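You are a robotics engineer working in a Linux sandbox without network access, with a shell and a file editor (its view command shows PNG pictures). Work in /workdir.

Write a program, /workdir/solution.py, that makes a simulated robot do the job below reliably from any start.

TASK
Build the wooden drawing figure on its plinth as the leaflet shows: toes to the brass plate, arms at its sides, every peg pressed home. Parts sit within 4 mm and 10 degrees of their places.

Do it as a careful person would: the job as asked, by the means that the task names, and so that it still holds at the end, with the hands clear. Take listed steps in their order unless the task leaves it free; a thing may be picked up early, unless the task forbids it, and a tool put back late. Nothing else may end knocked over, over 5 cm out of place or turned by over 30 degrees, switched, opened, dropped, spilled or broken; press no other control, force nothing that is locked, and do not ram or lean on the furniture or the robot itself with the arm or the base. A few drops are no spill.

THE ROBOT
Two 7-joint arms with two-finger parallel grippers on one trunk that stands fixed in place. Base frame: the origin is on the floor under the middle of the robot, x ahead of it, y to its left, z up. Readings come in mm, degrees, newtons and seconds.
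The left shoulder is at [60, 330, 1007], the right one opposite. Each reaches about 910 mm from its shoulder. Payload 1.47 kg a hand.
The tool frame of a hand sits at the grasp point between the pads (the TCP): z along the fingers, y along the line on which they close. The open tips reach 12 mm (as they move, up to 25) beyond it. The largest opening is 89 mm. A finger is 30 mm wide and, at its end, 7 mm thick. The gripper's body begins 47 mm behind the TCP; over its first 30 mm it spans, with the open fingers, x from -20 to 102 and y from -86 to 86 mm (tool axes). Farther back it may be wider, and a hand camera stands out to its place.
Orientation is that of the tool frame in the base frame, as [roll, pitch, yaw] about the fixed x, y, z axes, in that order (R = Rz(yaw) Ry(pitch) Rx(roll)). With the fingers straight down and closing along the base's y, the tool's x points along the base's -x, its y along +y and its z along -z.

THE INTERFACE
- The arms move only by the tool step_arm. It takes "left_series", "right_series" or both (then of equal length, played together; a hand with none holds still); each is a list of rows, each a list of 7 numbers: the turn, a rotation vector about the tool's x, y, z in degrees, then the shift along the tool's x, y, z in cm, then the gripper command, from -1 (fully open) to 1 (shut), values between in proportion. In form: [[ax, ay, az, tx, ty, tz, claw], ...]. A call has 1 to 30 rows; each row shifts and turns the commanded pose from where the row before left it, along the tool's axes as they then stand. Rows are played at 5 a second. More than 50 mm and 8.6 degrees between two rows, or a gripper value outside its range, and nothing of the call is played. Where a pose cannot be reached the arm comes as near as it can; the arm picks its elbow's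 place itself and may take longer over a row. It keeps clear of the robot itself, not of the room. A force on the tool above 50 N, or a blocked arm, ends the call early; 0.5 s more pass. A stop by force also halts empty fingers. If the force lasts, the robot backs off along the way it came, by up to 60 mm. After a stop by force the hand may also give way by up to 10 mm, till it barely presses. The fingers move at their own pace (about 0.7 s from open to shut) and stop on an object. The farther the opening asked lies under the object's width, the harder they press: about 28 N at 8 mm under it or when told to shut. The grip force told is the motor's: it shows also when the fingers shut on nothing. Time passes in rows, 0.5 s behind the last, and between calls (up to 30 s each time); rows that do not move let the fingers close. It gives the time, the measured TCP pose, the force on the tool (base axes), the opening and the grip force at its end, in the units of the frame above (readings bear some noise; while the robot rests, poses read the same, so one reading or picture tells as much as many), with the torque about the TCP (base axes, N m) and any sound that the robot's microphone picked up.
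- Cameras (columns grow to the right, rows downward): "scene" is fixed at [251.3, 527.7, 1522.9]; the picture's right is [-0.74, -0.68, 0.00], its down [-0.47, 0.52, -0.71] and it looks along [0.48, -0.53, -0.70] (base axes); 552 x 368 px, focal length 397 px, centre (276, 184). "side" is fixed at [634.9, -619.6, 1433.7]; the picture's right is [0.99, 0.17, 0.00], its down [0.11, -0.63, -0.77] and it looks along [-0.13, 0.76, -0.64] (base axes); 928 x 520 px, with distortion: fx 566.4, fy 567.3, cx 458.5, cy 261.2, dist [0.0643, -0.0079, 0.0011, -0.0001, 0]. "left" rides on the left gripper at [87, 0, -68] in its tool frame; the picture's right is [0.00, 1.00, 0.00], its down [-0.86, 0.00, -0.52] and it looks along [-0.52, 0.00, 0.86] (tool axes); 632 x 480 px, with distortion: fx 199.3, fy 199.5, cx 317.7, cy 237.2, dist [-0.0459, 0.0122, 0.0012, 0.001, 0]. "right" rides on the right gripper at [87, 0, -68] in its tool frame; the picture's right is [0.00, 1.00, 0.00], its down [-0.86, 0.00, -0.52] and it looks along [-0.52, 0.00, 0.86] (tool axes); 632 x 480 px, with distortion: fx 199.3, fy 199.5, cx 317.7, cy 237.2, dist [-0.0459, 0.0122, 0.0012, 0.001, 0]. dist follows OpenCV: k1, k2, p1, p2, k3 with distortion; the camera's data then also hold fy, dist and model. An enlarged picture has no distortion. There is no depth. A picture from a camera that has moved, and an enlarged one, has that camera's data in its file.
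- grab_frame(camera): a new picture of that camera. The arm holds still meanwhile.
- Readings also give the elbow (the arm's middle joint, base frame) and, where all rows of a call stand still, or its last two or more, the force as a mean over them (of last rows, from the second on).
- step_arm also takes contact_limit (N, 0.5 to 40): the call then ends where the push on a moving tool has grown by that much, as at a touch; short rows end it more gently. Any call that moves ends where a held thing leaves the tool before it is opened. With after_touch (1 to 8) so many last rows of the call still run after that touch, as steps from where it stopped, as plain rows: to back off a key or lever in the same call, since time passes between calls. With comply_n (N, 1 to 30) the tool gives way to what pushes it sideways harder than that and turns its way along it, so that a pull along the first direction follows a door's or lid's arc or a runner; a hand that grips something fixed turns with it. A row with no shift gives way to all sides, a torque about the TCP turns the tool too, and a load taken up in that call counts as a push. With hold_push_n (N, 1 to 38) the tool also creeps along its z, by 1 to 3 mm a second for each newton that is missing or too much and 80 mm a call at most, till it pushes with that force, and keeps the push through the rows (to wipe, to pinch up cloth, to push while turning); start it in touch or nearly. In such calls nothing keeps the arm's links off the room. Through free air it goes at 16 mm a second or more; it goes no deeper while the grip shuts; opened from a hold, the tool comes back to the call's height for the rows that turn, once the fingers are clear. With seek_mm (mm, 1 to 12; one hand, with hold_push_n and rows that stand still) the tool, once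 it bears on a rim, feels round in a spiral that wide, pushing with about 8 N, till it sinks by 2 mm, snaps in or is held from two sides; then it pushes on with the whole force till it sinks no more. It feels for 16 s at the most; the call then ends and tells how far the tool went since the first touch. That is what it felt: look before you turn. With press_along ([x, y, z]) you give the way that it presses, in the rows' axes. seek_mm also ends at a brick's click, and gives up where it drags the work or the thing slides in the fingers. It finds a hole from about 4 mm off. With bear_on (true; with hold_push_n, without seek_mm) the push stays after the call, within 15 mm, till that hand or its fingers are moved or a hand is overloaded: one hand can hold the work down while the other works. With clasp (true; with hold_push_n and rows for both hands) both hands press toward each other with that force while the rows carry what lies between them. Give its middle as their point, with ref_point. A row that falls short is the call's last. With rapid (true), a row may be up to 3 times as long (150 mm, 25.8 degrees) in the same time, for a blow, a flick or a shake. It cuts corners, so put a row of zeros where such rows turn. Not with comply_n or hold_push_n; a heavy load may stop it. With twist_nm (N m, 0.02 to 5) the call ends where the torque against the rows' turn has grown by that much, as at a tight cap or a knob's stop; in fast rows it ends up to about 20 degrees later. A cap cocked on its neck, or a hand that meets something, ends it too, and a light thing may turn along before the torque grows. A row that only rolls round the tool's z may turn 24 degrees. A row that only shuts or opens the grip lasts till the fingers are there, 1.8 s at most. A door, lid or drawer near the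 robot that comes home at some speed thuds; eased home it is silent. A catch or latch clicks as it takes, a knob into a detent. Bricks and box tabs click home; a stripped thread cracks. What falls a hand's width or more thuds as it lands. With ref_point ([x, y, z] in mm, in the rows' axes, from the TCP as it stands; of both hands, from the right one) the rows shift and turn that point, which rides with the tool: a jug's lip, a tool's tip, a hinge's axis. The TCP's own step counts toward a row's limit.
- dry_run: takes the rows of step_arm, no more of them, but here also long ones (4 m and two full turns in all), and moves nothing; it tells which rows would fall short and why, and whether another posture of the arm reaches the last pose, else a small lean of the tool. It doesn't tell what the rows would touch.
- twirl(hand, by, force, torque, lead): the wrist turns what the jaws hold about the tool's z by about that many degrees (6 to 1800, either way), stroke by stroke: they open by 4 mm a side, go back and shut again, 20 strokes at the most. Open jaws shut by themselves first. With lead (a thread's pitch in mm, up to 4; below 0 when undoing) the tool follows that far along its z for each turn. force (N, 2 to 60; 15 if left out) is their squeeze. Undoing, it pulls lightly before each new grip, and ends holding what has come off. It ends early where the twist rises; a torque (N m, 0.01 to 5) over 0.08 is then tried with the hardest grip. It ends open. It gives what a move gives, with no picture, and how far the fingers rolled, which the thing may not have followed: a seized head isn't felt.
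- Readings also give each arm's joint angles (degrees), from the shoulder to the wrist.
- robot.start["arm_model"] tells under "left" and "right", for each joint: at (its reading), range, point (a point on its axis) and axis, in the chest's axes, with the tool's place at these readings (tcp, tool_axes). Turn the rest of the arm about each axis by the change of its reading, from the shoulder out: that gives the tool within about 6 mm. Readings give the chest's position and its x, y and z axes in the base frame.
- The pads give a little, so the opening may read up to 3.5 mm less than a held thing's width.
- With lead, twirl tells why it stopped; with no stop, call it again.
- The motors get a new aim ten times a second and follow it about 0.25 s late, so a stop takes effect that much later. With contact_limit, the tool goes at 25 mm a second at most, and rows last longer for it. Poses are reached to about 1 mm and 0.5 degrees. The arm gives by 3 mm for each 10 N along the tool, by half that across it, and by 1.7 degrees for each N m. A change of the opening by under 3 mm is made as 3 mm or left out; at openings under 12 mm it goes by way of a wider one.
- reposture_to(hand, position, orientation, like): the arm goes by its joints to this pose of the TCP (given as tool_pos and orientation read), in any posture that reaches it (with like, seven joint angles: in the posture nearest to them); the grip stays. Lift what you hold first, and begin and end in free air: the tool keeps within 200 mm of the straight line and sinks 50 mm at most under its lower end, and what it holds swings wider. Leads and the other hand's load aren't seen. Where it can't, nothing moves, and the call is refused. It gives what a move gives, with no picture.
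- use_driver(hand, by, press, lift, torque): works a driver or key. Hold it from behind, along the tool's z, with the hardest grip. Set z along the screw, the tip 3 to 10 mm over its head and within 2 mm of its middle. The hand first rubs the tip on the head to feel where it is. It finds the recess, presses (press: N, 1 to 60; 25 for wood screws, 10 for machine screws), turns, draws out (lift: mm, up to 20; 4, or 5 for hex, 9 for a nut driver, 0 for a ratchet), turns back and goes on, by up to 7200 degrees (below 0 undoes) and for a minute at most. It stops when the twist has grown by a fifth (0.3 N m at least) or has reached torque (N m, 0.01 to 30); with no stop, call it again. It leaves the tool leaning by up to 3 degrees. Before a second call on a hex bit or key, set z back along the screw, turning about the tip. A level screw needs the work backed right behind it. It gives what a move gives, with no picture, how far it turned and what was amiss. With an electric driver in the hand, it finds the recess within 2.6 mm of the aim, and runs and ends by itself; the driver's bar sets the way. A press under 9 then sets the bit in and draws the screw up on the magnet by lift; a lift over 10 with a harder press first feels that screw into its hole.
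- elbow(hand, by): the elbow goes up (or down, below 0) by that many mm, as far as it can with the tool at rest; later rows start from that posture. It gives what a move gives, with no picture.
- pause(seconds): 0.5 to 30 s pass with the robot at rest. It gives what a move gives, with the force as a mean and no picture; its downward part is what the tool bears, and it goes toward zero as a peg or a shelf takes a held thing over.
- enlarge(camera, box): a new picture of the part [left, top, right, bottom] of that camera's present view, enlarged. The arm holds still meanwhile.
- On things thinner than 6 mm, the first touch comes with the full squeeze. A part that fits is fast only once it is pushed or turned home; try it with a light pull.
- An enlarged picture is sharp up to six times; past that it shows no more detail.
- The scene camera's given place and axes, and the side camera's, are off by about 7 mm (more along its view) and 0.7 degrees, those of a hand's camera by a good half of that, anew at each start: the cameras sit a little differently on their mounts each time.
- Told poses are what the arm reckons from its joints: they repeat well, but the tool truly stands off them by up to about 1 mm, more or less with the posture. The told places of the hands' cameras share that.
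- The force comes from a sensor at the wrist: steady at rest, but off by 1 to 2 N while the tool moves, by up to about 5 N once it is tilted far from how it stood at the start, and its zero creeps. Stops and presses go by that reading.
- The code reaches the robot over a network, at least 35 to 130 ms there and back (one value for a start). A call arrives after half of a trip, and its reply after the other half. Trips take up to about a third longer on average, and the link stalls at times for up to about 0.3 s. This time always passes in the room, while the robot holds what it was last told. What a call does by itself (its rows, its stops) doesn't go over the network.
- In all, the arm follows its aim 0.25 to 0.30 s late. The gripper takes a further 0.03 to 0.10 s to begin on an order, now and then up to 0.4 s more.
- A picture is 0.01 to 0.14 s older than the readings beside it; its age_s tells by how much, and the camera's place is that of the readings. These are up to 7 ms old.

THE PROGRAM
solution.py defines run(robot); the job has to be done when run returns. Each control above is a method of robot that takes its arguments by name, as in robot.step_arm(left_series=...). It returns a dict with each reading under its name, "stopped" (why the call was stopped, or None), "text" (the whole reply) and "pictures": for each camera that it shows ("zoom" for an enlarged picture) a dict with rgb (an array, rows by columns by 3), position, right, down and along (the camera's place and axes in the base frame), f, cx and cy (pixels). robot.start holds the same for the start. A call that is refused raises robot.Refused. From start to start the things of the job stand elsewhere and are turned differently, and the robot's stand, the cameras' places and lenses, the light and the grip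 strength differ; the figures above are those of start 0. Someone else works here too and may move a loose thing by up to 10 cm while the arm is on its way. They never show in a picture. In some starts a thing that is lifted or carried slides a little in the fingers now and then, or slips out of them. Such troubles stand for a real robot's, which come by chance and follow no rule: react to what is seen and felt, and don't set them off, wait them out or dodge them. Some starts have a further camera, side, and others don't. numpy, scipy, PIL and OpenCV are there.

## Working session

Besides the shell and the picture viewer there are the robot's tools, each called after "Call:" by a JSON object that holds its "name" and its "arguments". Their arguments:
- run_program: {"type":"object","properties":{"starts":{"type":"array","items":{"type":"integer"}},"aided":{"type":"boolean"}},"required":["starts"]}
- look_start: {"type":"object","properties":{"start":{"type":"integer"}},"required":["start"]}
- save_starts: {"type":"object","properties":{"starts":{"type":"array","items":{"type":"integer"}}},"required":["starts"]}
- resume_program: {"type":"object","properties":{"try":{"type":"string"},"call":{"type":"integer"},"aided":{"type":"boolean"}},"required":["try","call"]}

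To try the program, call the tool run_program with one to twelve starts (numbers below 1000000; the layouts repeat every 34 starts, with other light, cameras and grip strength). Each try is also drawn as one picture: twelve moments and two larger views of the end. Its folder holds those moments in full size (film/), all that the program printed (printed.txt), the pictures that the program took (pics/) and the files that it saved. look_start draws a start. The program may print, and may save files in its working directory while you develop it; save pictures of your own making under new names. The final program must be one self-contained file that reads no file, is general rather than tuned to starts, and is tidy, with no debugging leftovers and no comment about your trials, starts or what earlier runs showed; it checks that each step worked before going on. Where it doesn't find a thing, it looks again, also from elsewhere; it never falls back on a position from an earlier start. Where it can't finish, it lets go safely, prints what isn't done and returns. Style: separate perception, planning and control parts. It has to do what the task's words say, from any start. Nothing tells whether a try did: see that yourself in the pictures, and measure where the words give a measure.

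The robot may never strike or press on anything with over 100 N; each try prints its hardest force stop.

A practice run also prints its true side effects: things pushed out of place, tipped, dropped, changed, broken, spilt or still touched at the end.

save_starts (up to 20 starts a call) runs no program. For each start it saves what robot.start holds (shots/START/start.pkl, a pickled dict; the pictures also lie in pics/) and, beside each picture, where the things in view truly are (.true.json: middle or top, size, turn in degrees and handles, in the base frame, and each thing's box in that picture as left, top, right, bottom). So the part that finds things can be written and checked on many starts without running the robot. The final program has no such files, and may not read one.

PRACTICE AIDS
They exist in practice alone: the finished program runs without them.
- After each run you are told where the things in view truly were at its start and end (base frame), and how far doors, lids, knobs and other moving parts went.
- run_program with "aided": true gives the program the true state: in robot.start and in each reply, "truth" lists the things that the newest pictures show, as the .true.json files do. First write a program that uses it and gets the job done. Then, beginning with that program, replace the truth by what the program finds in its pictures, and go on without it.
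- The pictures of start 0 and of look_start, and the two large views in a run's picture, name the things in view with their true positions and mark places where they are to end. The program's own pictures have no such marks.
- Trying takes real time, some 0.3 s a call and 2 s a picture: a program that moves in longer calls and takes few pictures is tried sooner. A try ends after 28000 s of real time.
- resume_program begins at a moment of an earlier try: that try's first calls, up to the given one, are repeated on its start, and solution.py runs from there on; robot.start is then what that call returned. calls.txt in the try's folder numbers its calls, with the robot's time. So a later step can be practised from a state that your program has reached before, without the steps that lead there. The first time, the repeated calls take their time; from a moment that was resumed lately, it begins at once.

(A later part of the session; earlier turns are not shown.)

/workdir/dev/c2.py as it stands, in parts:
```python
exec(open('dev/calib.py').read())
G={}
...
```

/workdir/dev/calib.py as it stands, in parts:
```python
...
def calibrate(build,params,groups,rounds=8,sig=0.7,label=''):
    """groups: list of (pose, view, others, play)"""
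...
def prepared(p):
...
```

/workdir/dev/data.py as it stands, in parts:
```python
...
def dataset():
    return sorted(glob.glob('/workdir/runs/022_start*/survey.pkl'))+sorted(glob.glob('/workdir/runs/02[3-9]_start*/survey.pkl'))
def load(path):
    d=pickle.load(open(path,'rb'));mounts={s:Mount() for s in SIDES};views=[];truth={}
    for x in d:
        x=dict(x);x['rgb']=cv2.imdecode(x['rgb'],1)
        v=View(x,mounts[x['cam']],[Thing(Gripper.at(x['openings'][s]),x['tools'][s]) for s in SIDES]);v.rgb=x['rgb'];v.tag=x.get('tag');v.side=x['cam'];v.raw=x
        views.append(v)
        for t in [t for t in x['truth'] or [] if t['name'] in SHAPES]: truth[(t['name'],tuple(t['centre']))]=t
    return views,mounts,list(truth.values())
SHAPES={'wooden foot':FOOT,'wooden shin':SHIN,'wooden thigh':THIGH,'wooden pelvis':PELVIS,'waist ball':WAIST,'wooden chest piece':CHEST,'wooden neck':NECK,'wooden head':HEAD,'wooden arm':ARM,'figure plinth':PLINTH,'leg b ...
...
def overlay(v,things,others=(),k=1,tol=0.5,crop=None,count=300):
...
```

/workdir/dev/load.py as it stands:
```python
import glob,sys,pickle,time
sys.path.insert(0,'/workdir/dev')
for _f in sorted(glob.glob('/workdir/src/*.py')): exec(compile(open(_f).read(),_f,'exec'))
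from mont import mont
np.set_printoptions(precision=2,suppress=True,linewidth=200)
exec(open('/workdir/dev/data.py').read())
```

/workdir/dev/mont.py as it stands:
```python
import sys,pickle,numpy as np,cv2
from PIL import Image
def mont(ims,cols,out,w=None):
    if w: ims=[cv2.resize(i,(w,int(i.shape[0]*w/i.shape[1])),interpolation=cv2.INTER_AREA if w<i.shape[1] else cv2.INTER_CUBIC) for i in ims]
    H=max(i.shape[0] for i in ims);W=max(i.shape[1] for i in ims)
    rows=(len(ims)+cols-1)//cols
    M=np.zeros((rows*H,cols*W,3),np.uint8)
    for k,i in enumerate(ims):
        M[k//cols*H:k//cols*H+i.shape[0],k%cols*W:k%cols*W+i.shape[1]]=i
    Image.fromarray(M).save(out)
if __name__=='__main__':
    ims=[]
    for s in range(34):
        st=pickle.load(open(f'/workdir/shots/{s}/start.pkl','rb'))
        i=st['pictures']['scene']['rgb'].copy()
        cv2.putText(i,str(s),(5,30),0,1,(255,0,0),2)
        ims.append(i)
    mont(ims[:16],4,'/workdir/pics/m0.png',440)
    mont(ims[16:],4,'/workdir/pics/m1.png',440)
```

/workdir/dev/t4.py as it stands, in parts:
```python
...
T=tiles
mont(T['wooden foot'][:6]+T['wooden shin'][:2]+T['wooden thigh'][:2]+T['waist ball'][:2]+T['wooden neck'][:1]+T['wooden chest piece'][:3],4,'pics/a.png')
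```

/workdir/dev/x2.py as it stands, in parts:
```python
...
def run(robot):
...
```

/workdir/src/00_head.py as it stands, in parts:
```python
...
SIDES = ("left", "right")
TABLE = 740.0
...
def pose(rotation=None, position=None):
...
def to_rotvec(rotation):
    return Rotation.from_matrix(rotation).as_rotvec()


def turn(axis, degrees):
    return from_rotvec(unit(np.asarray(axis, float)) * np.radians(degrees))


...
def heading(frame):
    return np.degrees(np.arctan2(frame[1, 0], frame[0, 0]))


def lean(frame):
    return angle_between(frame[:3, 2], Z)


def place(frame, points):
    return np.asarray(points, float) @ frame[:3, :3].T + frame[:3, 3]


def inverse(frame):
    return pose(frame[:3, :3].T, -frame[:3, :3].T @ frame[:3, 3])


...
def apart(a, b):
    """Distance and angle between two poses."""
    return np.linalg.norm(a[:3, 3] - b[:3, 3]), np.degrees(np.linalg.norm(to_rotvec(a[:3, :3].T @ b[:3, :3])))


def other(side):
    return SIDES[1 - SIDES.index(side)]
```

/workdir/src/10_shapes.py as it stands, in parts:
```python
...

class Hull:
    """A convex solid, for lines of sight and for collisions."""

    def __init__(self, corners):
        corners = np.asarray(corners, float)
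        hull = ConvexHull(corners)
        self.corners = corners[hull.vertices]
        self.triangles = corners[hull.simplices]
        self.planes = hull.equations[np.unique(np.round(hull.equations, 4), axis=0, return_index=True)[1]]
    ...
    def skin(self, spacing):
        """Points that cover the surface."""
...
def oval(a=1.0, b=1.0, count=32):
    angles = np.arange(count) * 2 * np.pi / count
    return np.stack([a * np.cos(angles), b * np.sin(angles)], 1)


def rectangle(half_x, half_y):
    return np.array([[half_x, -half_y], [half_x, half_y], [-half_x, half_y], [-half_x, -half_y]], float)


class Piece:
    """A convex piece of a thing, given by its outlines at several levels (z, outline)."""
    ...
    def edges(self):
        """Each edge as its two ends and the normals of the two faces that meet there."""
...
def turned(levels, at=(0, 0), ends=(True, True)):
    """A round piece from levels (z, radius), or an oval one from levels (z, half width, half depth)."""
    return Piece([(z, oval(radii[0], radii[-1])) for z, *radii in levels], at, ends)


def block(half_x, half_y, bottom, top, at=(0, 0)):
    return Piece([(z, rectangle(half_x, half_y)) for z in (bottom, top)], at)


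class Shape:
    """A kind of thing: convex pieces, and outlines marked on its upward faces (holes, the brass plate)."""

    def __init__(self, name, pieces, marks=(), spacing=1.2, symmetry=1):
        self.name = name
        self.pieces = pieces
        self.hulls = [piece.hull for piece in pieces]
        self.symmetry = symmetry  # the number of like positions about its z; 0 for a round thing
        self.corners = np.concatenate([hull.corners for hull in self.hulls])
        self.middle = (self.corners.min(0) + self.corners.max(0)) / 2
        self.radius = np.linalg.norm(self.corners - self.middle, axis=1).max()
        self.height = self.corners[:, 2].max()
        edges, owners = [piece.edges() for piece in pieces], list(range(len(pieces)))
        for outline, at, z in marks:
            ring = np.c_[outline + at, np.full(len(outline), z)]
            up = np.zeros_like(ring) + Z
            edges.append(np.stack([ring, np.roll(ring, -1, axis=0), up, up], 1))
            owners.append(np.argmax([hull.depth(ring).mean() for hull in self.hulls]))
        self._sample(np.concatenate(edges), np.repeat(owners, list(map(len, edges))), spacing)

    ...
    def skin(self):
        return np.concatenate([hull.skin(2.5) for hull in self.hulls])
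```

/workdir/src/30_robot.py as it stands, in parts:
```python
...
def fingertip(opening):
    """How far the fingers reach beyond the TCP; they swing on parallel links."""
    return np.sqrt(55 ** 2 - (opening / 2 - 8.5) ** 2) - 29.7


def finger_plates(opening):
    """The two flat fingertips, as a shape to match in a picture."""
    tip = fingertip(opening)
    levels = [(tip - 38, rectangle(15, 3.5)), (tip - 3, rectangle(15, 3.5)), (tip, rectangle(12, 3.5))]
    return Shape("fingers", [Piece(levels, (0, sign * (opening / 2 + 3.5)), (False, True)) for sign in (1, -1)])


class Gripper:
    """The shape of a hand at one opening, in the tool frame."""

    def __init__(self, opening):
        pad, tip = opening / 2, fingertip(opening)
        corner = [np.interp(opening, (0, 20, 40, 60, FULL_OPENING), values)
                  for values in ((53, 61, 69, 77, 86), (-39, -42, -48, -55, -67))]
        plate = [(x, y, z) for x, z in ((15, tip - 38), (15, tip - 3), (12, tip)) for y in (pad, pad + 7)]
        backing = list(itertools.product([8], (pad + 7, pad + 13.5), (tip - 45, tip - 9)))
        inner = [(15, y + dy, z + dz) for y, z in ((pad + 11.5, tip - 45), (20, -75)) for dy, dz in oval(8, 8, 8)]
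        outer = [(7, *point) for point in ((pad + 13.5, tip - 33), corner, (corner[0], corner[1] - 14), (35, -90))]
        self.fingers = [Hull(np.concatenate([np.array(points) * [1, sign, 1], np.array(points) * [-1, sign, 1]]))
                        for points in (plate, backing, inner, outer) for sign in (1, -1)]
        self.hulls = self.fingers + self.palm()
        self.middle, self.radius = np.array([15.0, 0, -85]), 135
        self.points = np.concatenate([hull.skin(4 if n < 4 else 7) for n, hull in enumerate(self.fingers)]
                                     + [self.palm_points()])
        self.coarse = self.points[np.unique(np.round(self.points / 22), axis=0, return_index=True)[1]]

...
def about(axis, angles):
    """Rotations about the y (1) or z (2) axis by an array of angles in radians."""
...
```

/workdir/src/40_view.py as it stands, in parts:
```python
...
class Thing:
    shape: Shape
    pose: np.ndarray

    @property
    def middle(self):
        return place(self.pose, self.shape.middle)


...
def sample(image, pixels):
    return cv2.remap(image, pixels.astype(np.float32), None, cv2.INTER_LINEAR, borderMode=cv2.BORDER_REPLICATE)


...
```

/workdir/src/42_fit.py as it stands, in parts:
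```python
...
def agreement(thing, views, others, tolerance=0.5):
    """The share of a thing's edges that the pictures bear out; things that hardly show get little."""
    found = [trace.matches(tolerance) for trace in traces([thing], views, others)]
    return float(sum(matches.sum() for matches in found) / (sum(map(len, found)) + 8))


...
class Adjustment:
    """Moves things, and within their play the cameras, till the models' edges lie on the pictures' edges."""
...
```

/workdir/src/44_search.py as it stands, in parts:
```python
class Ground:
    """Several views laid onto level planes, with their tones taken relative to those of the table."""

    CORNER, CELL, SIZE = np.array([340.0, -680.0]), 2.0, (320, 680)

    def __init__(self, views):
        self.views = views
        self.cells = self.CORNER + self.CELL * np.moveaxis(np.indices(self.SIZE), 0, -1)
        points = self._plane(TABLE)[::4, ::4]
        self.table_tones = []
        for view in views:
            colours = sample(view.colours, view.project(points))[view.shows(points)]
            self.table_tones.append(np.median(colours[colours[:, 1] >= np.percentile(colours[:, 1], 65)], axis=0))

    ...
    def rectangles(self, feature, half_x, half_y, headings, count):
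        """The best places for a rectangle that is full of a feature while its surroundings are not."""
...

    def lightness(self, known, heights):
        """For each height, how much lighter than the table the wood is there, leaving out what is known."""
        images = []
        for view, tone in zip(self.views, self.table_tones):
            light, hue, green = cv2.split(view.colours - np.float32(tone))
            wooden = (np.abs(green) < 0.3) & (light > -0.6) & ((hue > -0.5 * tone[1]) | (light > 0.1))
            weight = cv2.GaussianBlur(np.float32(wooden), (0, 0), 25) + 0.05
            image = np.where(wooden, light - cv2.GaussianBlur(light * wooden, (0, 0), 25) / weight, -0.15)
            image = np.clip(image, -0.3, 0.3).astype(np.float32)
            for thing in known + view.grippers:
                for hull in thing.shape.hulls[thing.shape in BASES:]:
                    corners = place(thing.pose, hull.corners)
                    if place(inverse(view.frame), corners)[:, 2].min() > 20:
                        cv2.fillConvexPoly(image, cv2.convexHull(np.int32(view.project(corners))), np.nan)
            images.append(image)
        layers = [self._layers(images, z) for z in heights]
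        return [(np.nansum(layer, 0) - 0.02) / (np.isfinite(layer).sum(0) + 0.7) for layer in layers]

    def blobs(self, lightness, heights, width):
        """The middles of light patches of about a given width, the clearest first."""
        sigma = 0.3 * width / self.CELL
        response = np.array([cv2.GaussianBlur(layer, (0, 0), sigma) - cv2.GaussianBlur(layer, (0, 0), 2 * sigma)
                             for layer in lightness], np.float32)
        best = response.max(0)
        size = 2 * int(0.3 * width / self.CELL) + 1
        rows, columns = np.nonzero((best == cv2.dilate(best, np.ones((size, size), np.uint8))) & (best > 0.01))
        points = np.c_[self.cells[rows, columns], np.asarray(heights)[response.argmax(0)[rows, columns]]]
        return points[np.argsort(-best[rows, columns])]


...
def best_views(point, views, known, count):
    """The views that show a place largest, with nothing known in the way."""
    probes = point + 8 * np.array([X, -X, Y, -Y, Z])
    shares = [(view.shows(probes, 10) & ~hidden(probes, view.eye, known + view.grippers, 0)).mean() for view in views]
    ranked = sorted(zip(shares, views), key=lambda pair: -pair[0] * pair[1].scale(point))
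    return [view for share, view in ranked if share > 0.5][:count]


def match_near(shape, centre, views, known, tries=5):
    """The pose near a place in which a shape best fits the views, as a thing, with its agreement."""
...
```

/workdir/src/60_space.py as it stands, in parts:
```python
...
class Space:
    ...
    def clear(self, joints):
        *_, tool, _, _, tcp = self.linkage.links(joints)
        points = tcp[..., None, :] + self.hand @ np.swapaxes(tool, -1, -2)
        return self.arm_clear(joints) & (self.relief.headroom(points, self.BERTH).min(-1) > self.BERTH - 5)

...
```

```bash
cd /workdir; cat > src/20_kit.py <<'E'


# The parts have their origin where the peg leaves the wood, and z upward as they stand in the figure.
PEG = 8.0


def peg(at=(0, 0)):
    return turned([(-PEG, 1.8), (1.15 - PEG, 3.0), (0, 3.0)], at, (True, False))


def hole(z, at=(0, 0), chamfer=0.9):
    return oval(3.15, 3.15, 16), at, z - chamfer


def sphere(radius, middle, bottom=None, top=None):
    limits = [np.arcsin((z - middle) / radius) if z is not None else end for z, end in ((bottom, -1.45), (top, 1.45))]
    return [(middle + radius * np.sin(a), radius * np.cos(a)) for a in np.linspace(*limits, 9)]


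def limb(name, levels, ball_radius, ball_middle, height):
    return Shape(name, [turned(levels, ends=(True, False)),
                        turned(sphere(ball_radius, ball_middle, levels[-1][0], height), ends=(False, True)), peg()],
                 [hole(height)], symmetry=0)


def flattened(levels, ratio):
    return turned([(z, radius, radius * ratio) for z, radius in levels])


TOE = np.array([(4.6, -30.4), (6.6, -27.7), (9.0, -16.8), (7.4, -4.5)])
FOOT = Shape("foot", [
    turned([(0, 7.2), (2, 8.6), (9, 8.15), (11.1, 6.2)], ends=(True, False)),
    turned(sphere(8.05, 16.9, 11.1, 22), ends=(False, True)),
    rounded(np.concatenate([TOE, TOE[::-1] * [-1, 1]]), 0.4, 8.65, 0.8), peg()], [hole(22)])
SHIN = limb("shin", [(0, 5.3), (1.3, 6.3), (36.9, 9.8), (47, 9.1), (50.5, 6.9)], 9.55, 56.9, 64)
THIGH = limb("thigh", [(0, 7.05), (2.3, 9.3), (39.2, 13.1), (48, 12.3), (50.6, 8.9)], 11.55, 58, 66)
PELVIS = Shape("pelvis", [flattened([(0, 23), (2.9, 27.8), (14, 27.3), (30.3, 21.6), (34, 18.4)], 0.635),
                          peg((16, 0)), peg((-16, 0))], [hole(34)], symmetry=2)
WAIST = Shape("waist ball", [turned(sphere(14.05, 10, 0, 20)), peg()], [hole(20)], symmetry=0)
CHEST = Shape("chest", [flattened([(0, 15.2), (3, 18.6), (42, 27.6), (51, 27.3), (54, 25.1)], 0.607)],
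              [hole(54), hole(54, (18, 0)), hole(54, (-18, 0))], symmetry=2)
NECK = Shape("neck", [turned([(0, 6.05), (2, 7.5), (12, 7.0), (15, 6.4)]), peg()], [hole(15)], symmetry=0)
HEAD = Shape("head", [turned([(0, 6), (5, 10), (10, 12), (15, 13.2), (22, 14), (28, 13), (33, 9.5), (36, 5), (37.3, 0.5)]),
                      peg()], symmetry=0)
SHOULDER = (20, 0)  # where an arm's ball and limb lie, beside its peg
ARM = Shape("arm", [
    turned(sphere(9.8, 1.2), SHOULDER),
    rounded(rectangle(11.9, 6.7) + (5.3, 0), 0, 8.3, 2.2),
    turned([(-59.7, 6.1), (-23.4, 8.2), (-6, 6.7)], SHOULDER, (False, False)),
    turned([(-108, 4.7), (-76.6, 7.0), (-59.7, 6.6)], SHOULDER, (False, False)),
    turned([(-135, 2.2, 4.2), (-121.6, 3.9, 7.7), (-108, 2.0, 4.8)], SHOULDER, (True, False)), peg()])

# The plinth, the boards and the leaflet have their origin on the table. The brass plate lies toward -y.
PLINTH_TOP, BOARD_TOP, RACK_TOP, RACK = 18.0, 16.5, 162.5, (0, 66)
LEG_PLACES = [(FOOT, 40, -48.5), (FOOT, -40, -48.5), (SHIN, -40, 0), (SHIN, 40, 55), (THIGH, -40, 55), (THIGH, 40, 0)]
TRUNK_PLACES = [(WAIST, -55, -58), (NECK, 0, -58), (HEAD, 55, -58), (PELVIS, -40, 0), (CHEST, 45, 0)]
PLINTH = Shape("plinth", [rounded(rectangle(60.2, 50.2), 1, PLINTH_TOP, 1), block(61.2, 51.1, 0, 3)],
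               [hole(PLINTH_TOP, (16, 0), 0.6), hole(PLINTH_TOP, (-16, 0), 0.6),
                (rectangle(22.4, 5.7), (0, -42.7), PLINTH_TOP + 0.3)], spacing=2.5)
LEG_BOARD = Shape("leg board", [block(85.1, 85.1, 0, BOARD_TOP)], [hole(BOARD_TOP, at, 0) for _, *at in LEG_PLACES],
                  spacing=4)
TRUNK_BOARD = Shape("trunk board", [
    block(85.1, 85.1, 0, BOARD_TOP), block(6.8, 7.8, BOARD_TOP, RACK_TOP - 13, RACK),
    block(26.2, 8.5, RACK_TOP - 13, RACK_TOP, RACK), block(31, 6.7, 76, 84.5, RACK)],
    [hole(BOARD_TOP, at, 0) for shape, *at in TRUNK_PLACES if shape is not PELVIS], spacing=4)
LEAFLET = Shape("leaflet", [Piece([(0, rectangle(210.5, 96)), (265, rectangle(210.5, 2) + (0, 55))])], spacing=8)
BASES = (PLINTH, LEG_BOARD, TRUNK_BOARD)


def seat(x, y, z, degrees=0):
    return pose(turn(Z, degrees), (x, y, z))


# Where the parts come, on the two boards.
PACKING = ([(shape, LEG_BOARD, seat(x, y, BOARD_TOP)) for shape, x, y in LEG_PLACES]
           + [(shape, TRUNK_BOARD, seat(x, y, BOARD_TOP)) for shape, x, y in TRUNK_PLACES]
           + [(ARM, TRUNK_BOARD, seat(x, RACK[1], RACK_TOP, degrees)) for x, degrees in ((18, 0), (-18, 180))])

# The leaflet's steps: the place's name, the kind of part, the place that bears it, and its seat there.
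STEPS = [
    ("left foot", FOOT, "plinth", seat(16, 0, PLINTH_TOP)), ("right foot", FOOT, "plinth", seat(-16, 0, PLINTH_TOP)),
    ("left shin", SHIN, "left foot", seat(0, 0, 22)), ("right shin", SHIN, "right foot", seat(0, 0, 22)),
    ("left thigh", THIGH, "left shin", seat(0, 0, 64)), ("right thigh", THIGH, "right shin", seat(0, 0, 64)),
    ("pelvis", PELVIS, "left thigh", seat(-16, 0, 66)),
    ("waist ball", WAIST, "pelvis", seat(0, 0, 34)),
    ("chest", CHEST, "waist ball", seat(0, 0, 20)),
    ("neck", NECK, "chest", seat(0, 0, 54)),
    ("left arm", ARM, "chest", seat(18, 0, 54)), ("right arm", ARM, "chest", seat(-18, 0, 54, 180)),
    ("head", HEAD, "neck", seat(0, 0, 15))]
E
python3 - <<'E'
s=open('/workdir/src/10_shapes.py').read()
s=s.replace('''class Shape:''','''def rounded(ring, bottom, top, radius):
    """A slab with rounded edges."""
    middle = ring.mean(0)
    half = np.abs(ring - middle).max(0)
    rise, inset = radius * np.array([0, 0.42, 1.3]), radius * np.array([1, 0.27, 0])
    levels = zip(np.r_[bottom + rise, top - rise[::-1]], np.r_[inset, inset[::-1]])
    return Piece([(z, middle + (ring - middle) * (1 - less / half)) for z, less in levels])


class Shape:''')
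open('/workdir/src/10_shapes.py','w').write(s)
E
cat > dev/t5.py <<'E'
exec(open('dev/calib.py').read())
ims=[]
for p in dataset():
    views,sv,cv,things,mounts,truth=prepared(p)
    tt=[t for t in truth if t['tilt']<3];e=np.array([t.middle-u['centre'] for t,u in zip(things,tt) if t.shape is not LEAFLET])
    tb=[t for t in things if t.shape is TRUNK_BOARD][0]
    print(p[-13:-11],e.mean(0),e.std(0),[np.round(place(inverse(tb.pose),t.pose[:3,3]),1).tolist() for t in things if t.shape in(ARM,PELVIS)],end=' ')
    for v in views:
        if v.tag=='fingers':
            f=Thing(finger_plates(v.raw['openings'][v.side]),v.grippers[SIDES.index(v.side)].pose);T=f.pose.copy()
            Adjustment([f],[v],ties=[Tie(f,T,(3,3,3,.3,.3,.3))]).run((3,2,2,1,1,.5,.5,.5,.5));print((inverse(T)@f.pose)[:3,3],end='')
            if len(ims)<4: ims.append(overlay(v,[f],(),1,.2))
    print()
mont(ims,2,'pics/a.png')
E
python3 dev/t5.py
```

```text
34 [ 0.91  0.34 -0.48] [0.4  0.77 0.68] [[-40.1, 0.1, 16.8], [-18.3, 65.9, 163.2], [18.3, 66.3, 163.2]] [-0.25 -0.68  0.93][ 1.06  1.97 -2.2 ]
35 [ 0.2   0.5  -0.42] [0.44 0.68 0.68] [[-40.1, -0.0, 16.9], [-18.2, 66.4, 163.1], [18.2, 66.2, 163.2]] [-0.06 -0.8  -1.6 ][ 2.7   0.84 -0.4 ]
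36 [-0.58 -0.19 -0.32] [0.3  0.61 0.8 ] [[-40.0, -0.0, 17.0], [-18.2, 66.2, 163.3], [18.2, 66.2, 163.2]] [ 1.3  -0.58 -1.48][ 1.46 -0.07 -2.3 ]
37 [-0.28 -1.17 -0.47] [0.48 0.67 0.58] [[-39.8, -0.0, 17.0], [-17.9, 65.9, 163.3], [18.5, 66.2, 163.2]] [ 1.65 -0.76 -1.9 ][-0.37 -0.73 -1.81]
38 [ 0.07 -0.5  -0.48] [0.34 0.8  0.64] [[-39.9, -0.1, 16.8], [-18.1, 66.5, 163.1], [18.3, 66.4, 163.0]] [ 0.04 -0.89 -0.09][ 1.13  0.66 -0.53]
39 [-0.04 -0.43 -0.52] [0.35 0.8  0.65] [[-39.7, 0.1, 16.7], [-17.8, 65.8, 163.3], [18.9, 66.4, 163.1]] [ 1.43 -1.01 -1.86][ 0.32 -0.33 -2.31]
40 [ 0.42  0.39 -0.36] [0.3  0.79 0.65] [[-39.7, -0.0, 16.8], [-17.6, 65.3, 163.4], [19.0, 65.8, 163.2]] [ 1.95 -1.62 -1.81][ 0.24  0.19 -1.59]
41 [ 0.07 -0.52 -0.07] [0.52 1.49 0.83] [[-40.2, 0.1, 16.7], [-18.1, 66.7, 162.8], [17.8, 66.6, 162.9]] [ 2.92 -0.69 -1.54][ 1.3   0.1  -2.33]
42 [ 0.89 -0.08 -0.58] [0.59 0.68 0.51] [[-40.2, 0.0, 16.9], [-18.0, 66.2, 163.1], [18.0, 67.3, 162.6]] [ 0.34  0.11 -1.06][ 1.43  1.54 -2.37]
43 [-0.46 -0.44 -0.51] [0.69 0.97 0.77] [[-39.8, 0.0, 16.9], [-18.3, 65.1, 163.5], [16.4, 69.4, 161.7]] [ 0.42 -0.11 -1.6 ][ 1.62  1.12 -3.54]
```

View /workdir/pics/a.png

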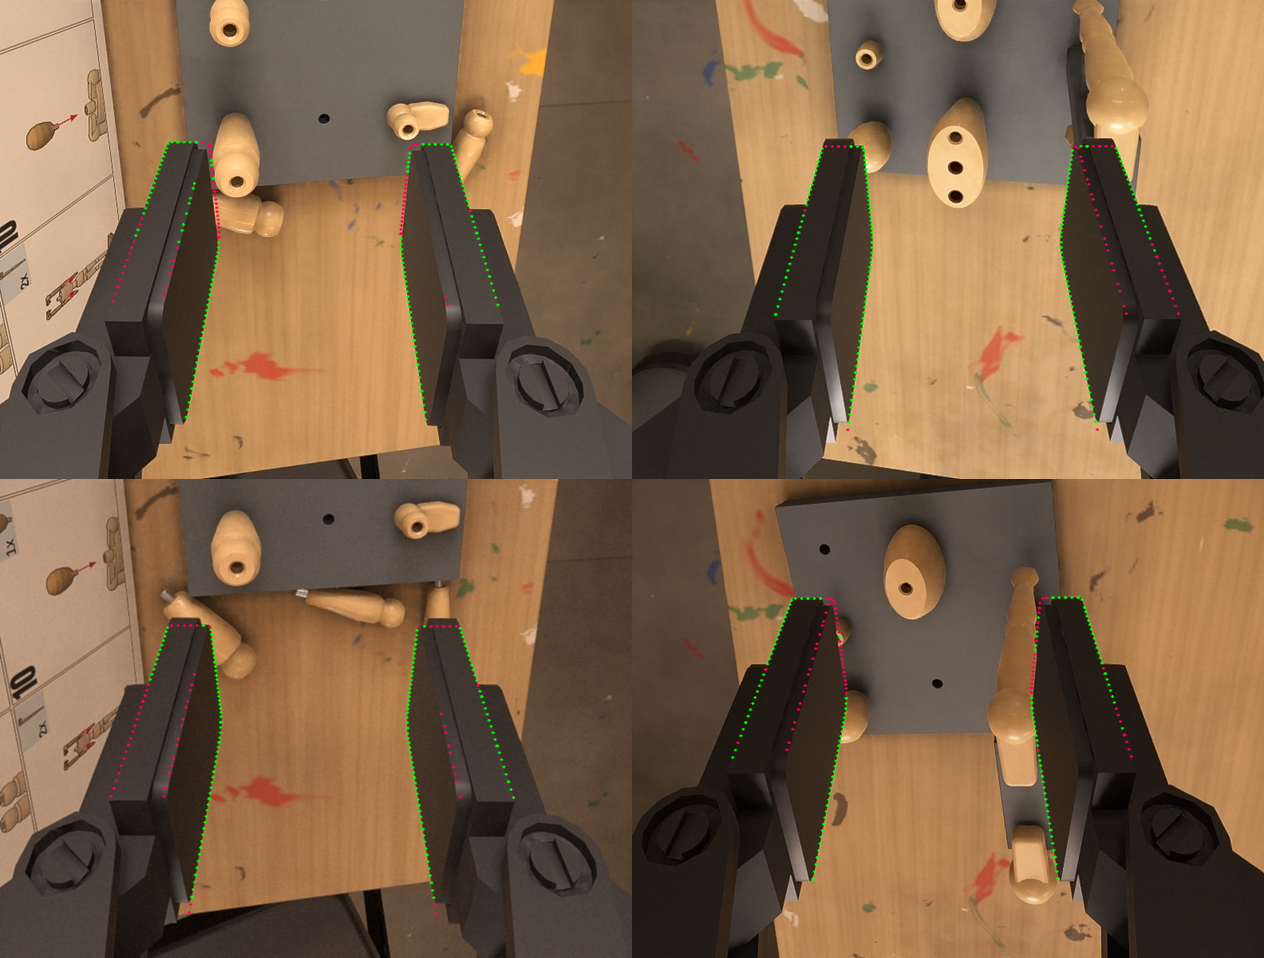

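```bash
cd /workdir; sed -i 's/= 18.0, 16.5, 162.5, (0, 66)/= 18.0, 17.0, 163.0, (0, 66.2)/; s/block(85.1, 85.1, 0, BOARD_TOP)/block(85.1, 85.1, 0, BOARD_TOP - 0.3)/; s/hole(BOARD_TOP, at, 0)/hole(BOARD_TOP, at, 0.3)/' src/20_kit.py
cat > dev/c3.py <<'E'
exec(open('dev/calib.py').read())
G=[]
for p in dataset():
    views,sv,cv,things,mounts,truth=prepared(p)
    for v in views:
        if v.tag=='fingers': G.append((v.grippers[SIDES.index(v.side)].pose,v,[],(1,1,1,.3,.3,.3)));o=v.raw['openings'][v.side]
        else: v.rgb=v.raw=v.colours=v.tensor=None
print(o,fingertip(o))
def fing(p):
    P=[]
    for s in (1,-1):
        P.append(Piece([(p['z0'],rectangle(p['w'],1)),(p['z1']-p['c'],rectangle(p['w'],1)),(p['z1'],rectangle(p['w']-p['cx'],1))],(0,s*(o/2+p['y']+1)),(False,True)))
        P.append(Piece([(p['z0']+8,rectangle(p['w2'],p['t']/2)),(p['z2']-p['c2'],rectangle(p['w2'],p['t']/2)),(p['z2'],rectangle(p['w2']-p['cx2'],p['t']/2))],(0,s*(o/2+p['y']+2+p['t']/2)),(False,True)))
    return Shape('fingers',P)
tip=fingertip(o)
sh,poses=calibrate(fing,dict(z0=tip-38,z1=tip-1.5,w=15,c=2,cx=2,y=0,t=5,z2=tip,w2=15,c2=2.5,cx2=2.5),G,label='fingers',rounds=12,sig=.8)
e=np.array([(inverse(g[0])@T)[:3,3] for g,T in zip(G,poses)]);print(e.mean(0),e.std(0))
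mont([overlay(G[i][1],[Thing(sh,poses[i])],(),2,.15,count=500)[230:700,270:1000] for i in (0,1,4,7)],2,'pics/a.png')
E
python3 dev/c3.py
```

```text
40.0 24.08429138698399
fingers 20 agree 0.75->0.90 z0=-13.92 z1=22.64 w=14.64 c=1.86 cx=1.52 y=0.11 t=4.90 z2=23.85 w2=15.97 c2=2.49 cx2=2.04
[ 0.03 -0.1  -0.02] [0.92 0.95 0.91]
```

View /workdir/pics/a.png

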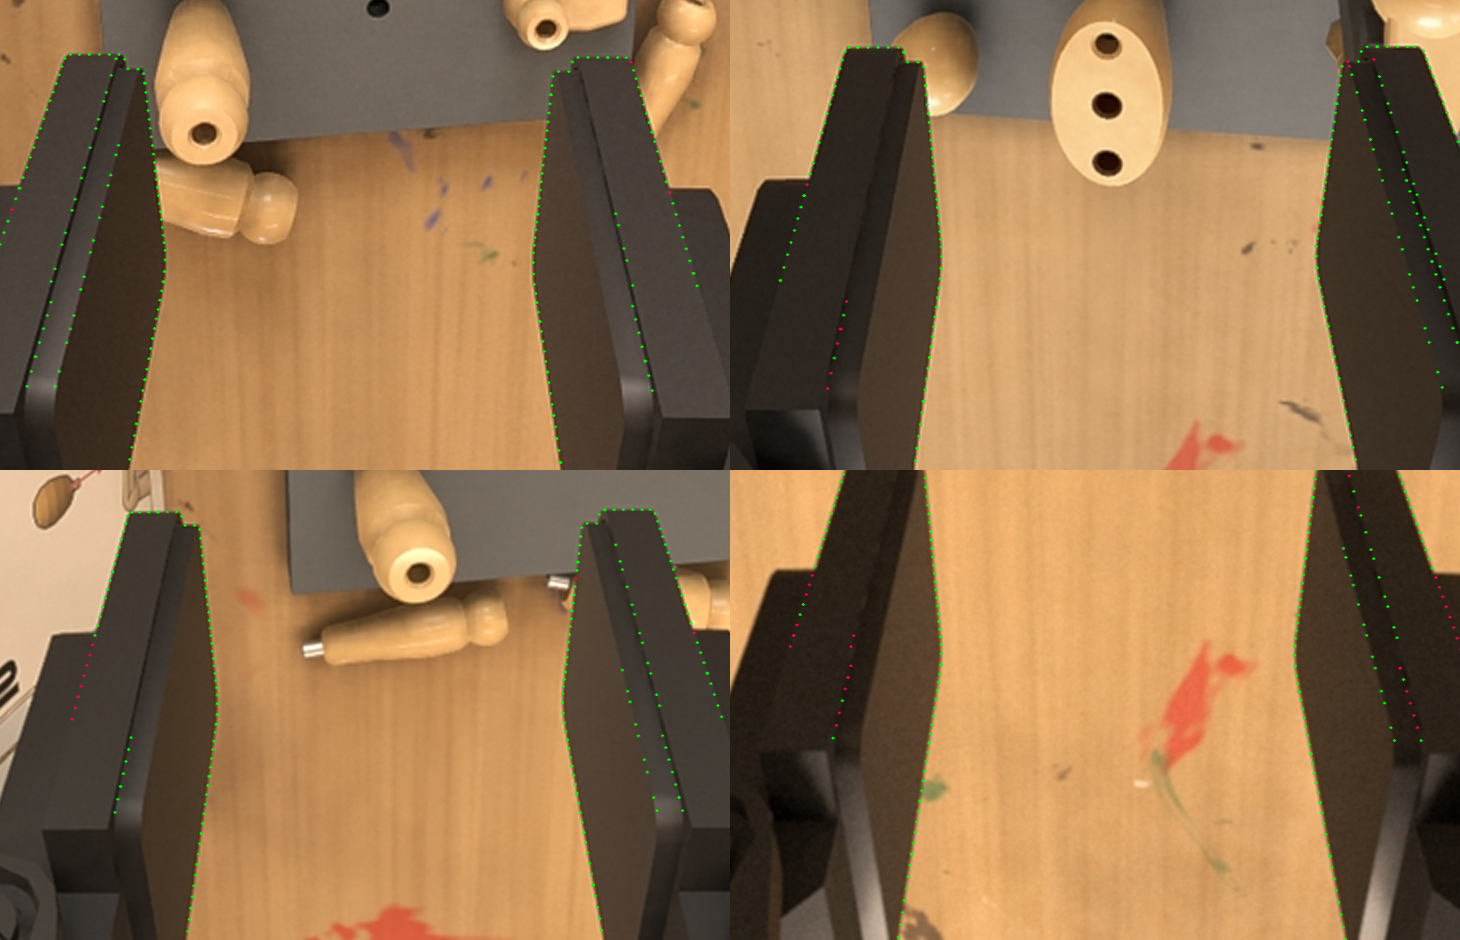

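```bash
cd /workdir; python3 - <<'E'
s=open('/workdir/src/30_robot.py').read()
a=s.index('def finger_plates');b=s.index('class Gripper:')
s=s[:a]+'''def finger_plates(opening):
    """The two pads and the plates behind them, as a shape to match in a picture."""
    tip, pieces = fingertip(opening), []
    for half_x, half_y, y, start, end in ((14.65, 1, 1.1, -38, -1.45), (16, 2.45, 4.55, -20, -0.2)):
        levels = [(tip + z, rectangle(half_x - less, half_y)) for z, less in ((start, 0), (end - 2.2, 0), (end, 1.8))]
        pieces += [Piece(levels, (0, sign * (opening / 2 + y)), (False, True)) for sign in (1, -1)]
    return Shape("fingers", pieces)


'''+s[b:]
s=s.replace("((15, tip - 38), (15, tip - 3), (12, tip))","((15.5, tip - 38), (15.5, tip - 2), (13.5, tip))")
open('/workdir/src/30_robot.py','w').write(s)
E
cat dev/ctl0.py | cut -c1-220; sed -n 1,79p dev/e9.py | cut -c1-200 | head -60
```

```text
def jac(h,q):
    q=np.array(q,float);R0,P0,_,_=fk(h,q);J=np.zeros((6,7))
    for i in range(7):
        d=q.copy();d[i]+=.01;R,P,_,_=fk(h,d)
        J[:3,i]=(P-P0)/np.radians(.01);J[3:,i]=Rot.from_matrix(R@R0.T).as_rotvec()/np.radians(.01)
    return J
def give(h,q,R,f,m=np.zeros(3)):
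    J=jac(h,q);w=np.r_[f,m];e=J@(np.array([.7,.9,1.25,1.15,1.,1.4,1.4])*1e-6*(J.T@w));z=R[:,2]
    e[:3]+=.32*z*(z@f)+.18*(f-z*(z@f));e[3:]+=2.6e-5*m
    return e
class Ctl(Bot):
    def __init__(s,r):
        super().__init__(r);s.C={h:s.T(h) for h in('left','right')}
    def repose(s,h,T,like=None):
        r=super().repose(h,T,like);s.C[h]=T.copy();return r
    def cmd(s,h,T1,mm=30,deg=6,still=1):
        rows=s.rows(h,T1,mm,deg,T0=s.C[h])+[[0,0,0,0,0,0,s.claw[h]]]*still
        for i in range(0,len(rows),30):
            r=s.upd(s.r.step_arm(**{h+'_series':rows[i:i+30]}))
            if r['stopped']: print('STOP',r['stopped']);s.C[h]=s.T(h);return r
        s.C[h]=T1.copy();return r
    def sync(s,h):
        s.C[h]=s.T(h)
    def press(s,h,D,start,fmax,at,verbose=False,want=1):
        """D: seated tool pose; at: world point where the force acts"""
        U=D.copy();U[2,3]+=start+4;s.cmd(h,U,20);U[2,3]-=4;s.cmd(h,U,20,still=2)
        f0=np.array(F(s,h));P=U.copy();f=0;snaps=0;arm=at-D[:3,3]
        def loaded(P,f):
            v=np.array([0,0,f]);e=give(h,s.last[h+'_joint angles'],P[:3,:3],v,np.cross(arm,v))
            return pose(Rot.from_rotvec(-e[3:]).as_matrix()@P[:3,:3],P[:3,3]-e[:3])
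        for i in range(40):
            if f<1.2: P[2,3]=s.T(h)[2,3]-1.6;fn=0
            else: P[2,3]=s.T(h)[2,3];fn=f+3
            r=s.cmd(h,loaded(P,fn));Fm=np.array(F(s,h))-f0;f=Fm[2];e=extra(r)
            P[:2,3]+=.15*Fm[:2]*(f>1.2)
            if verbose or e or f>fmax: print('    ',i,*s.err(h,D),np.round(Fm,1),e)
            snaps+=sum(x.count('snap') for x in e)
            if snaps>=want or f>fmax or s.T(h)[2,3]<D[2,3]-4: break
        P[2,3]=s.T(h)[2,3];s.cmd(h,loaded(P,0),mm=4)
        if verbose: print('     unloaded',*s.err(h,D),np.round(np.array(F(s,h))-f0,1))
        return snaps
def run(robot):
    b=Ctl(robot)
    home=lambda h:go(b,h,pose(toolR(180),[380,400 if h=='left' else -400,1100]),False)
    def find(nm,cams=('scene','side')):
        out={}
        for c in cams:
            for t in robot.grab_frame(camera=c)['truth']:
                if nm in t['name']: out[tuple(t['centre'])]=t
        if not out and len(cams)<4: return find(nm,('scene','side','left','right'))
        return list(out.values())
    def plinth():
        t=find('plinth')[0]
        return np.array(t['centre'])+[0,0,9],rot('z',t['yaw']),t['yaw']
    def say(nm,X):
        L=find(nm);t=min(L,key=lambda t:np.linalg.norm(np.array(t['centre'])-X));return t['centre'],t['yaw'],t['tilt']
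    def toppress(h,X,gy,tilt,fmax,verbose,nm,want=1):
        b.grip(h,0);R=toolR(gy,tilt)
        c=np.array([0,0,tipz(0)]) if tilt==0 else np.array([-15,0,10])
        D=pose(R,X-R@c);U=D.copy();U[2,3]+=30
        if tilt: go(b,h,U,False)
        else: b.cmd(h,U)
        s=b.press(h,D,4,fmax,X,verbose,want)
        b.cmd(h,U);print('   top ->',s,say(nm,X))
    def do(h,nm,gy,tilt,up,wd,dest,dyaw,opn=14,verbose=False,base=757,off=(0,0,0),fmax=18,top=None,want=1,pull=False):
      for attempt in range(3):
        P0,Rp,pyaw=plinth()
        t=max(find(nm),key=lambda t:np.linalg.norm(np.array(t['centre'])[:2]-P0[:2])); c=np.array(t['centre']); yaw=t['yaw']
        if t['tilt']>8: raise StopIteration
        c=c+rot('z',yaw)@off
        part=pose(rot('z',yaw),[c[0],c[1],base])
        R=toolR(gy,tilt)
        G=pose(R,part[:3,3]+rot('z',yaw)@up-R[:,2]*tipz(wd))
        A=G.copy();A[2,3]=1000
        dy=pyaw if dyaw is None else yaw+dyaw
        go(b,h,A,False);b.grip(h,wd+opn);b.cmd(h,G,mm=20);b.grip(h,0)
        G=b.T(h);hold=np.linalg.inv(part)@G
        U=G.copy();U[2,3]+=12;b.cmd(h,U,mm=4)
        for i in range(3):
            U[2,3]+=15;b.cmd(h,U,mm=15,still=0)
            if b.last[h+'_opening']<5: break
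        if b.last[h+'_opening']>5: A[2,3]=max(1000,G[2,3]+100);b.cmd(h,A,mm=25)
        if b.last[h+'_opening']<5: print('slip',i,b.T(h)[2,3]-G[2,3],b.last['time'],say(nm,c));b.cmd(h,A);continue
        X=P0+Rp@dest
        D=pose(rot('z',dy),X)@hold
        A2=D.copy();A2[2,3]=max(1000,D[2,3]+30)
        if A2[2,3]>1000:
            B=pose(A2[:3,:3],[A2[0,3]-130,A2[1,3]-100,A2[2,3]]);go(b,h,B,False)
        go(b,h,A2,False)
        print(nm,'open',b.last[h+'_opening'],say(nm,A2[:3,3]),'plinth',P0,pyaw)
        if b.last[h+'_opening']<5: raise StopIteration
        s=b.press(h,D,10,fmax,X,verbose,want)
        if pull:
            f0=np.array(F(b,h));C=b.C[h].copy()
            for i in range(3):
                U=b.C[h].copy();U[2,3]+=1.5;r=b.cmd(h,U);print('     pull',*b.err(h,D),np.round(F(b,h)-f0,1),extra(r))
            b.cmd(h,C)
        b.grip(h,wd+8);A2[2,3]+=15;b.cmd(h,A2,mm=20)
        print('   ->',s,say(nm,X+[0,0,15]),np.round(X,1),'call',b.last['time'])
        if top and s<want: toppress(h,X+[0,0,top],gy+dy-yaw,0,30,True,nm,want-s)
        if A2[2,3]>1020: go(b,h,B,False)
```

```bash
cd /workdir; python3 - <<'E'
s=open('/workdir/src/40_view.py').read()
s=s.replace('''    pose: np.ndarray

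    @property
    def middle''','''    pose: np.ndarray
    base: "Thing" = None  # the thing that it is seated in
    seat: np.ndarray = None  # its pose there

    @property
    def middle''')
open('/workdir/src/40_view.py','w').write(s)
s=open('/workdir/src/44_search.py').read()
s=s.replace('''    def lightness(self, known, heights):
        """For each height, how''','''    def lightness(self, known):
        """For each of several heights, how''').replace("for z in heights]","for z in self.HEIGHTS]")
s=s.replace("def blobs(self, lightness, heights, width):","def blobs(self, lightness, width):").replace("np.asarray(heights)[response.argmax(0)[rows, columns]]]","self.HEIGHTS[response.argmax(0)[rows, columns]] - 5]")
s=s.replace("2.0, (320, 680)\n","2.0, (320, 680)\n    HEIGHTS = TABLE + np.array([9, 15, 23, 33, 45])\n")
s=s.replace("for hull in thing.shape.hulls[thing.shape in BASES:]:","for hull in thing.shape.hulls[(1 + (thing.shape is PLINTH)) * (thing.shape in BASES):]:")
open('/workdir/src/44_search.py','w').write(s)
E
cat > src/46_scene.py <<'E'


def tie_of(thing):
    """What is known of a thing's pose from the way in which it stands."""
    if thing.shape in BASES or thing.shape is LEAFLET:
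        return Tie(thing, seat(*thing.pose[:2, 3], TABLE, heading(thing.pose)), (30, 30, 0.2, 0.05, 0.05, 20))
    if thing.base is None:
        return Tie(thing, thing.pose.copy(), (3, 3, 3, 6, 6, 6))
    play = 0.4 if thing.shape.pegs else 3
    return Tie(thing, thing.seat, (play, play, 0.6, 1.2, 1.2, 10), thing.base)


def settle(things, views, others=(), reaches=(3, 2, 1.5, 1, 0.8, 0.8), **freedoms):
    return Adjustment(things, views, others, [tie_of(thing) for thing in things], **freedoms).run(reaches)


def overlap(a, b):
    """How deeply two things reach into each other."""
    if np.linalg.norm(a.middle - b.middle) > a.shape.radius + b.shape.radius:
        return 0.0
    points = place(inverse(b.pose) @ a.pose, np.vstack([a.shape.skin[::3], a.shape.middle]))
    return max(hull.depth(points).max() for hull in b.shape.hulls)


class Scene:
    """All that is known to be on the table."""

    def __init__(self, plinth, boards, leaflet):
        self.plinth, self.boards, self.leaflet = plinth, boards, leaflet
        self.figure = {"plinth": plinth}  # the places of the figure that are filled
        self.loose = []

    def things(self, without=()):
        everything = [*self.figure.values(), *self.boards, *self.loose, self.leaflet]
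        return [thing for thing in everything if thing is not None and thing not in without]

    def missing(self):
        """The kinds of the parts that are neither built in nor seen, the largest first."""
        shapes = [shape for _, shape, _, _ in STEPS]
        for thing in self.things():
            if thing.shape in shapes:
                shapes.remove(thing.shape)
        return sorted(shapes, key=lambda shape: -shape.radius)


class Survey:
    """Reads a scene from pictures of the whole table."""

    ROUGH = (14, 10, 8, 6, 4, 3, 2, 2, 1.5)
    FOUND, SURE = 0.5, 0.72  # agreements

    def __init__(self, views):
        self.views, self.ground = views, Ground(views)
        self.tones = self.ground.tones(TABLE + BOARD_TOP)
        self.dark = np.clip(-self.tones[..., 0] / 0.5, 0, 1)
        self.grey = np.clip(-self.tones[..., 1] / np.median(self.ground.table_tones, axis=0)[1] * 2.5 - 0.5, 0, 1)

    def _best(self, shape, frames, others=()):
        """The best fitting of several guesses, with its agreement."""
        things = [Thing(shape, frame) for frame in frames]
        for thing in things:
            settle([thing], self.views, others, self.ROUGH)
        return max(((agreement(thing, self.views, others, 1.0), thing) for thing in things), key=lambda pair: pair[0])

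    def fixtures(self, mounts=(), fingers=()):
        """The plinth, the boards and the leaflet. Mounts that are given are calibrated on them."""
        slabs = [Thing(LEG_BOARD, frame) for frame in self.ground.rectangles(self.dark * self.grey, 85, 85, range(0, 90, 3), 2)]
        settle(slabs, self.views, reaches=self.ROUGH, mounts=mounts, fixed=fingers)
        turns = [pose(turn(Z, angle)) for angle in range(0, 360, 90)]
        racks = [max((Thing(TRUNK_BOARD, slab.pose @ quarter) for quarter in turns), key=self._rack_agreement) for slab in slabs]
        trunk = max(racks, key=self._rack_agreement)
        legs = max((Thing(LEG_BOARD, slabs[1 - racks.index(trunk)].pose @ quarter) for quarter in turns), key=self._filling)
        boards = [board for board in (legs, trunk) if agreement(board, self.views, [], 1.5) > 0.4]
        score, plinth = self._best(PLINTH, map(self._toward_plate, self.ground.rectangles(
            self.dark * (1 - self.grey), 60, 50, range(0, 180, 4), 2)), boards)
        if score < 0.4 or len(boards) < 2:
            return None
        strips = self.ground.rectangles((1 - self.dark) * self.grey, 210, 20, range(-130, -48, 2), 1)
        score, leaflet = self._best(LEAFLET, [strip @ seat(0, 68, 0) for strip in strips], boards)
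        return Scene(plinth, boards, leaflet)

    def _rack_agreement(self, board):
        arms = [Thing(shape, board.pose @ where) for shape, _, where in PACKING if shape is ARM]
        return agreement(board, self.views, arms, 2.0)

    def _filling(self, board):
        """How well the holes of a board and the parts that should stand in them show."""
        parts = [Thing(shape, board.pose @ where) for shape, base, where in PACKING if base is board.shape]
        return agreement(board, self.views, [], 1.2) + 0.1 * sum(agreement(part, self.views, [], 1.5) for part in parts)

    def _toward_plate(self, frame):
        """Of the plinth's two ways round, that with the light brass plate at its front."""
        def brassiness(candidate):
            plate = place(candidate, [(x, y, 0) for x in range(-18, 19, 3) for y in (-45, -42, -39)])
            tones = sample(self.tones, (plate[None, :, 1::-1] - Ground.CORNER[::-1]) / Ground.CELL)[0]
            return np.mean(tones @ [1, 0.5, 1])

        return max((frame, frame @ pose(turn(Z, 180))), key=brassiness)

    def seated(self, shape, base, where, known):
        """The part in a seat, if the pictures show it there."""
        views = best_views(place(base.pose @ where, shape.middle), self.views, [], 6)
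        swings = (0, -25, 25, -50, 50) if shape is ARM or shape is FOOT or shape is CHEST else (0,)
        for swing in swings:
            part = Thing(shape, base.pose @ where @ seat(0, 0, 0, swing), base, where @ seat(0, 0, 0, swing))
            settle([part], views, known, (3, 2, 1.5, 1.5, 1, 1))
            distance, angle = apart(part.pose, base.pose @ part.seat)
            score = agreement(part, views, known, 0.8)
            LOG.append(("seat", shape.name, round(score, 2), swing, part.middle))
            if score > self.FOUND and distance < 6 and lean(part.pose) < 6:
                part.seat = inverse(base.pose) @ seat(*place(base.pose, where[:3, 3]), heading(part.pose))
                return part
        return None

    def packed_parts(self, scene):
        for shape, base_shape, where in PACKING:
            if shape in scene.missing():
                board = next(board for board in scene.boards if board.shape is base_shape)
                scene.loose += filter(None, [self.seated(shape, board, where, scene.things())])

    def strays(self, scene):
        """Finds the parts that lie about."""
        lightness = self.ground.lightness(scene.things())
        for threshold, depth in ((self.SURE, 10), (self.FOUND, 16)):
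            found = []
            for shape in dict.fromkeys(scene.missing()):
                known = scene.things()
                blobs = (blob for blob in self.ground.blobs(lightness, shape.girth) if not covered(blob, scene.things()))
                for blob in itertools.islice(blobs, depth):
                    score, part = match_near(shape, blob, self.views, known)
                    LOG.append(("stray", shape.name, round(score, 2), 0, part and part.middle))
                    found.append((score, part))
        

def covered(point, things):
    return any(hull.depth(place(inverse(thing.pose), point)) > 0 for thing in things for hull in thing.shape.hulls)
E
python3 - <<'E'
s=open('/workdir/src/10_shapes.py').read()
s=s.replace("        self.height = self.corners[:, 2].max()\n","        self.height = self.corners[:, 2].max()\n        self.girth = 1.1 * np.ptp(self.corners, axis=0).min()\n        self.pegs = [hull.middle * [1, 1, 0] for hull in self.hulls if hull.corners[:, 2].min() == -PEG]\n")
s=s.replace("class Hull:","PEG = 8.0  # the length of the pegs\n\n\nclass Hull:",1)
open('/workdir/src/10_shapes.py','w').write(s)
s=open('/workdir/src/20_kit.py').read().replace("PEG = 8.0\n\n\n","",1)
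open('/workdir/src/20_kit.py','w').write(s)
E
cat >> dev/data.py <<'E'
LOG=[]
def finger_pairs(views): return [(Thing(finger_plates(v.raw['openings'][v.side]),v.grippers[SIDES.index(v.side)].pose),v) for v in views if v.tag=='fingers']
E
cat > dev/t6.py <<'E'
exec(open('dev/load.py').read())
R={}
for p in dataset():
    views,mounts,truth=load(p);sv=[v for v in views if v.tag=='survey'];LOG.clear();t0=time.time()
    S=Survey(sv);sc=S.fixtures(mounts.values(),finger_pairs(views));t1=time.time()
    S.packed_parts(sc);settle(sc.things(),sv,mounts=mounts.values(),fixed=finger_pairs(views),loose_views=sv);t2=time.time()
    o=p[-13:-11]
    for t in sc.things():
        if t.base is None:
            u=[u for u in truth if SHAPES[u['name']] is t.shape][0];o+=' %s %.1f %d'%(t.shape.name[:4],np.linalg.norm(t.middle-u['centre']),(heading(t.pose)-u['yaw']+180)%360-180)
    S.strays(sc);print(o,'%.0f %.0f %.0f s'%(t1-t0,t2-t1,time.time()-t2))
    for kind,n,s,sw,m in LOG:
        if m is None: continue
        ok=any(SHAPES[u['name']].name==n and np.linalg.norm(m-u['centre'])<4 for u in truth)
        R.setdefault((kind,n,ok),[]).append(s)
for k in sorted(R): v=sorted(R[k]);print(k,len(v),v[:6] if k[2] else v[::-1][:8])
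E
python3 dev/t6.py
```

```text
Traceback (most recent call last):
  File "/workdir/dev/t6.py", line 6, in <module>
    S.packed_parts(sc);settle(sc.things(),sv,mounts=mounts.values(),fixed=finger_pairs(views),loose_views=sv);t2=time.time()
    ~~~~~~~~~~~~~~^^^^
  File "/workdir/src/46_scene.py", line 117, in packed_parts
    if shape in scene.missing():
                ^^^^^^^^^^^^^
AttributeError: 'NoneType' object has no attribute 'missing'
```

```bash
cd /workdir; python3 - <<'E'
exec(open('dev/load.py').read())
views,mounts,truth=load(dataset()[0]);sv=[v for v in views if v.tag=='survey'];S=Survey(sv)
slabs=[Thing(LEG_BOARD,f) for f in S.ground.rectangles(S.dark*S.grey,85,85,range(0,90,3),2)]
for s in slabs: print(s.pose[:3,3],heading(s.pose))
settle(slabs,sv,reaches=S.ROUGH,mounts=mounts.values(),fixed=finger_pairs(views))
for s in slabs: print(s.pose[:3,3],heading(s.pose),agreement(s,sv,[],1.5))
for m in mounts.values(): print(m.correction[:3,3],np.degrees(to_rotvec(m.correction[:3,:3])))
for f in S.ground.rectangles(S.dark*(1-S.grey),60,50,range(0,180,4),3): print(f[:3,3],heading(f))
E
```

```text
[425. 593. 740.] 0.0
[633. 597. 740.] 86.99999999991299
[422.93 594.99 739.95] 0.09340862240951849 0.14913656103109135
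[629.14 592.78 740.05] 89.0151141818368 0.17760623077781604
[ 1.52 -4.73  2.5 ] [-0.6   0.08 -0.27]
[-4.17 -1.77  4.22] [ 0.19 -0.26  0.06]
[661.  41. 740.] 0.0
[925. 525. 740.] 119.99999999987998
[805.   9. 740.] 0.0
```

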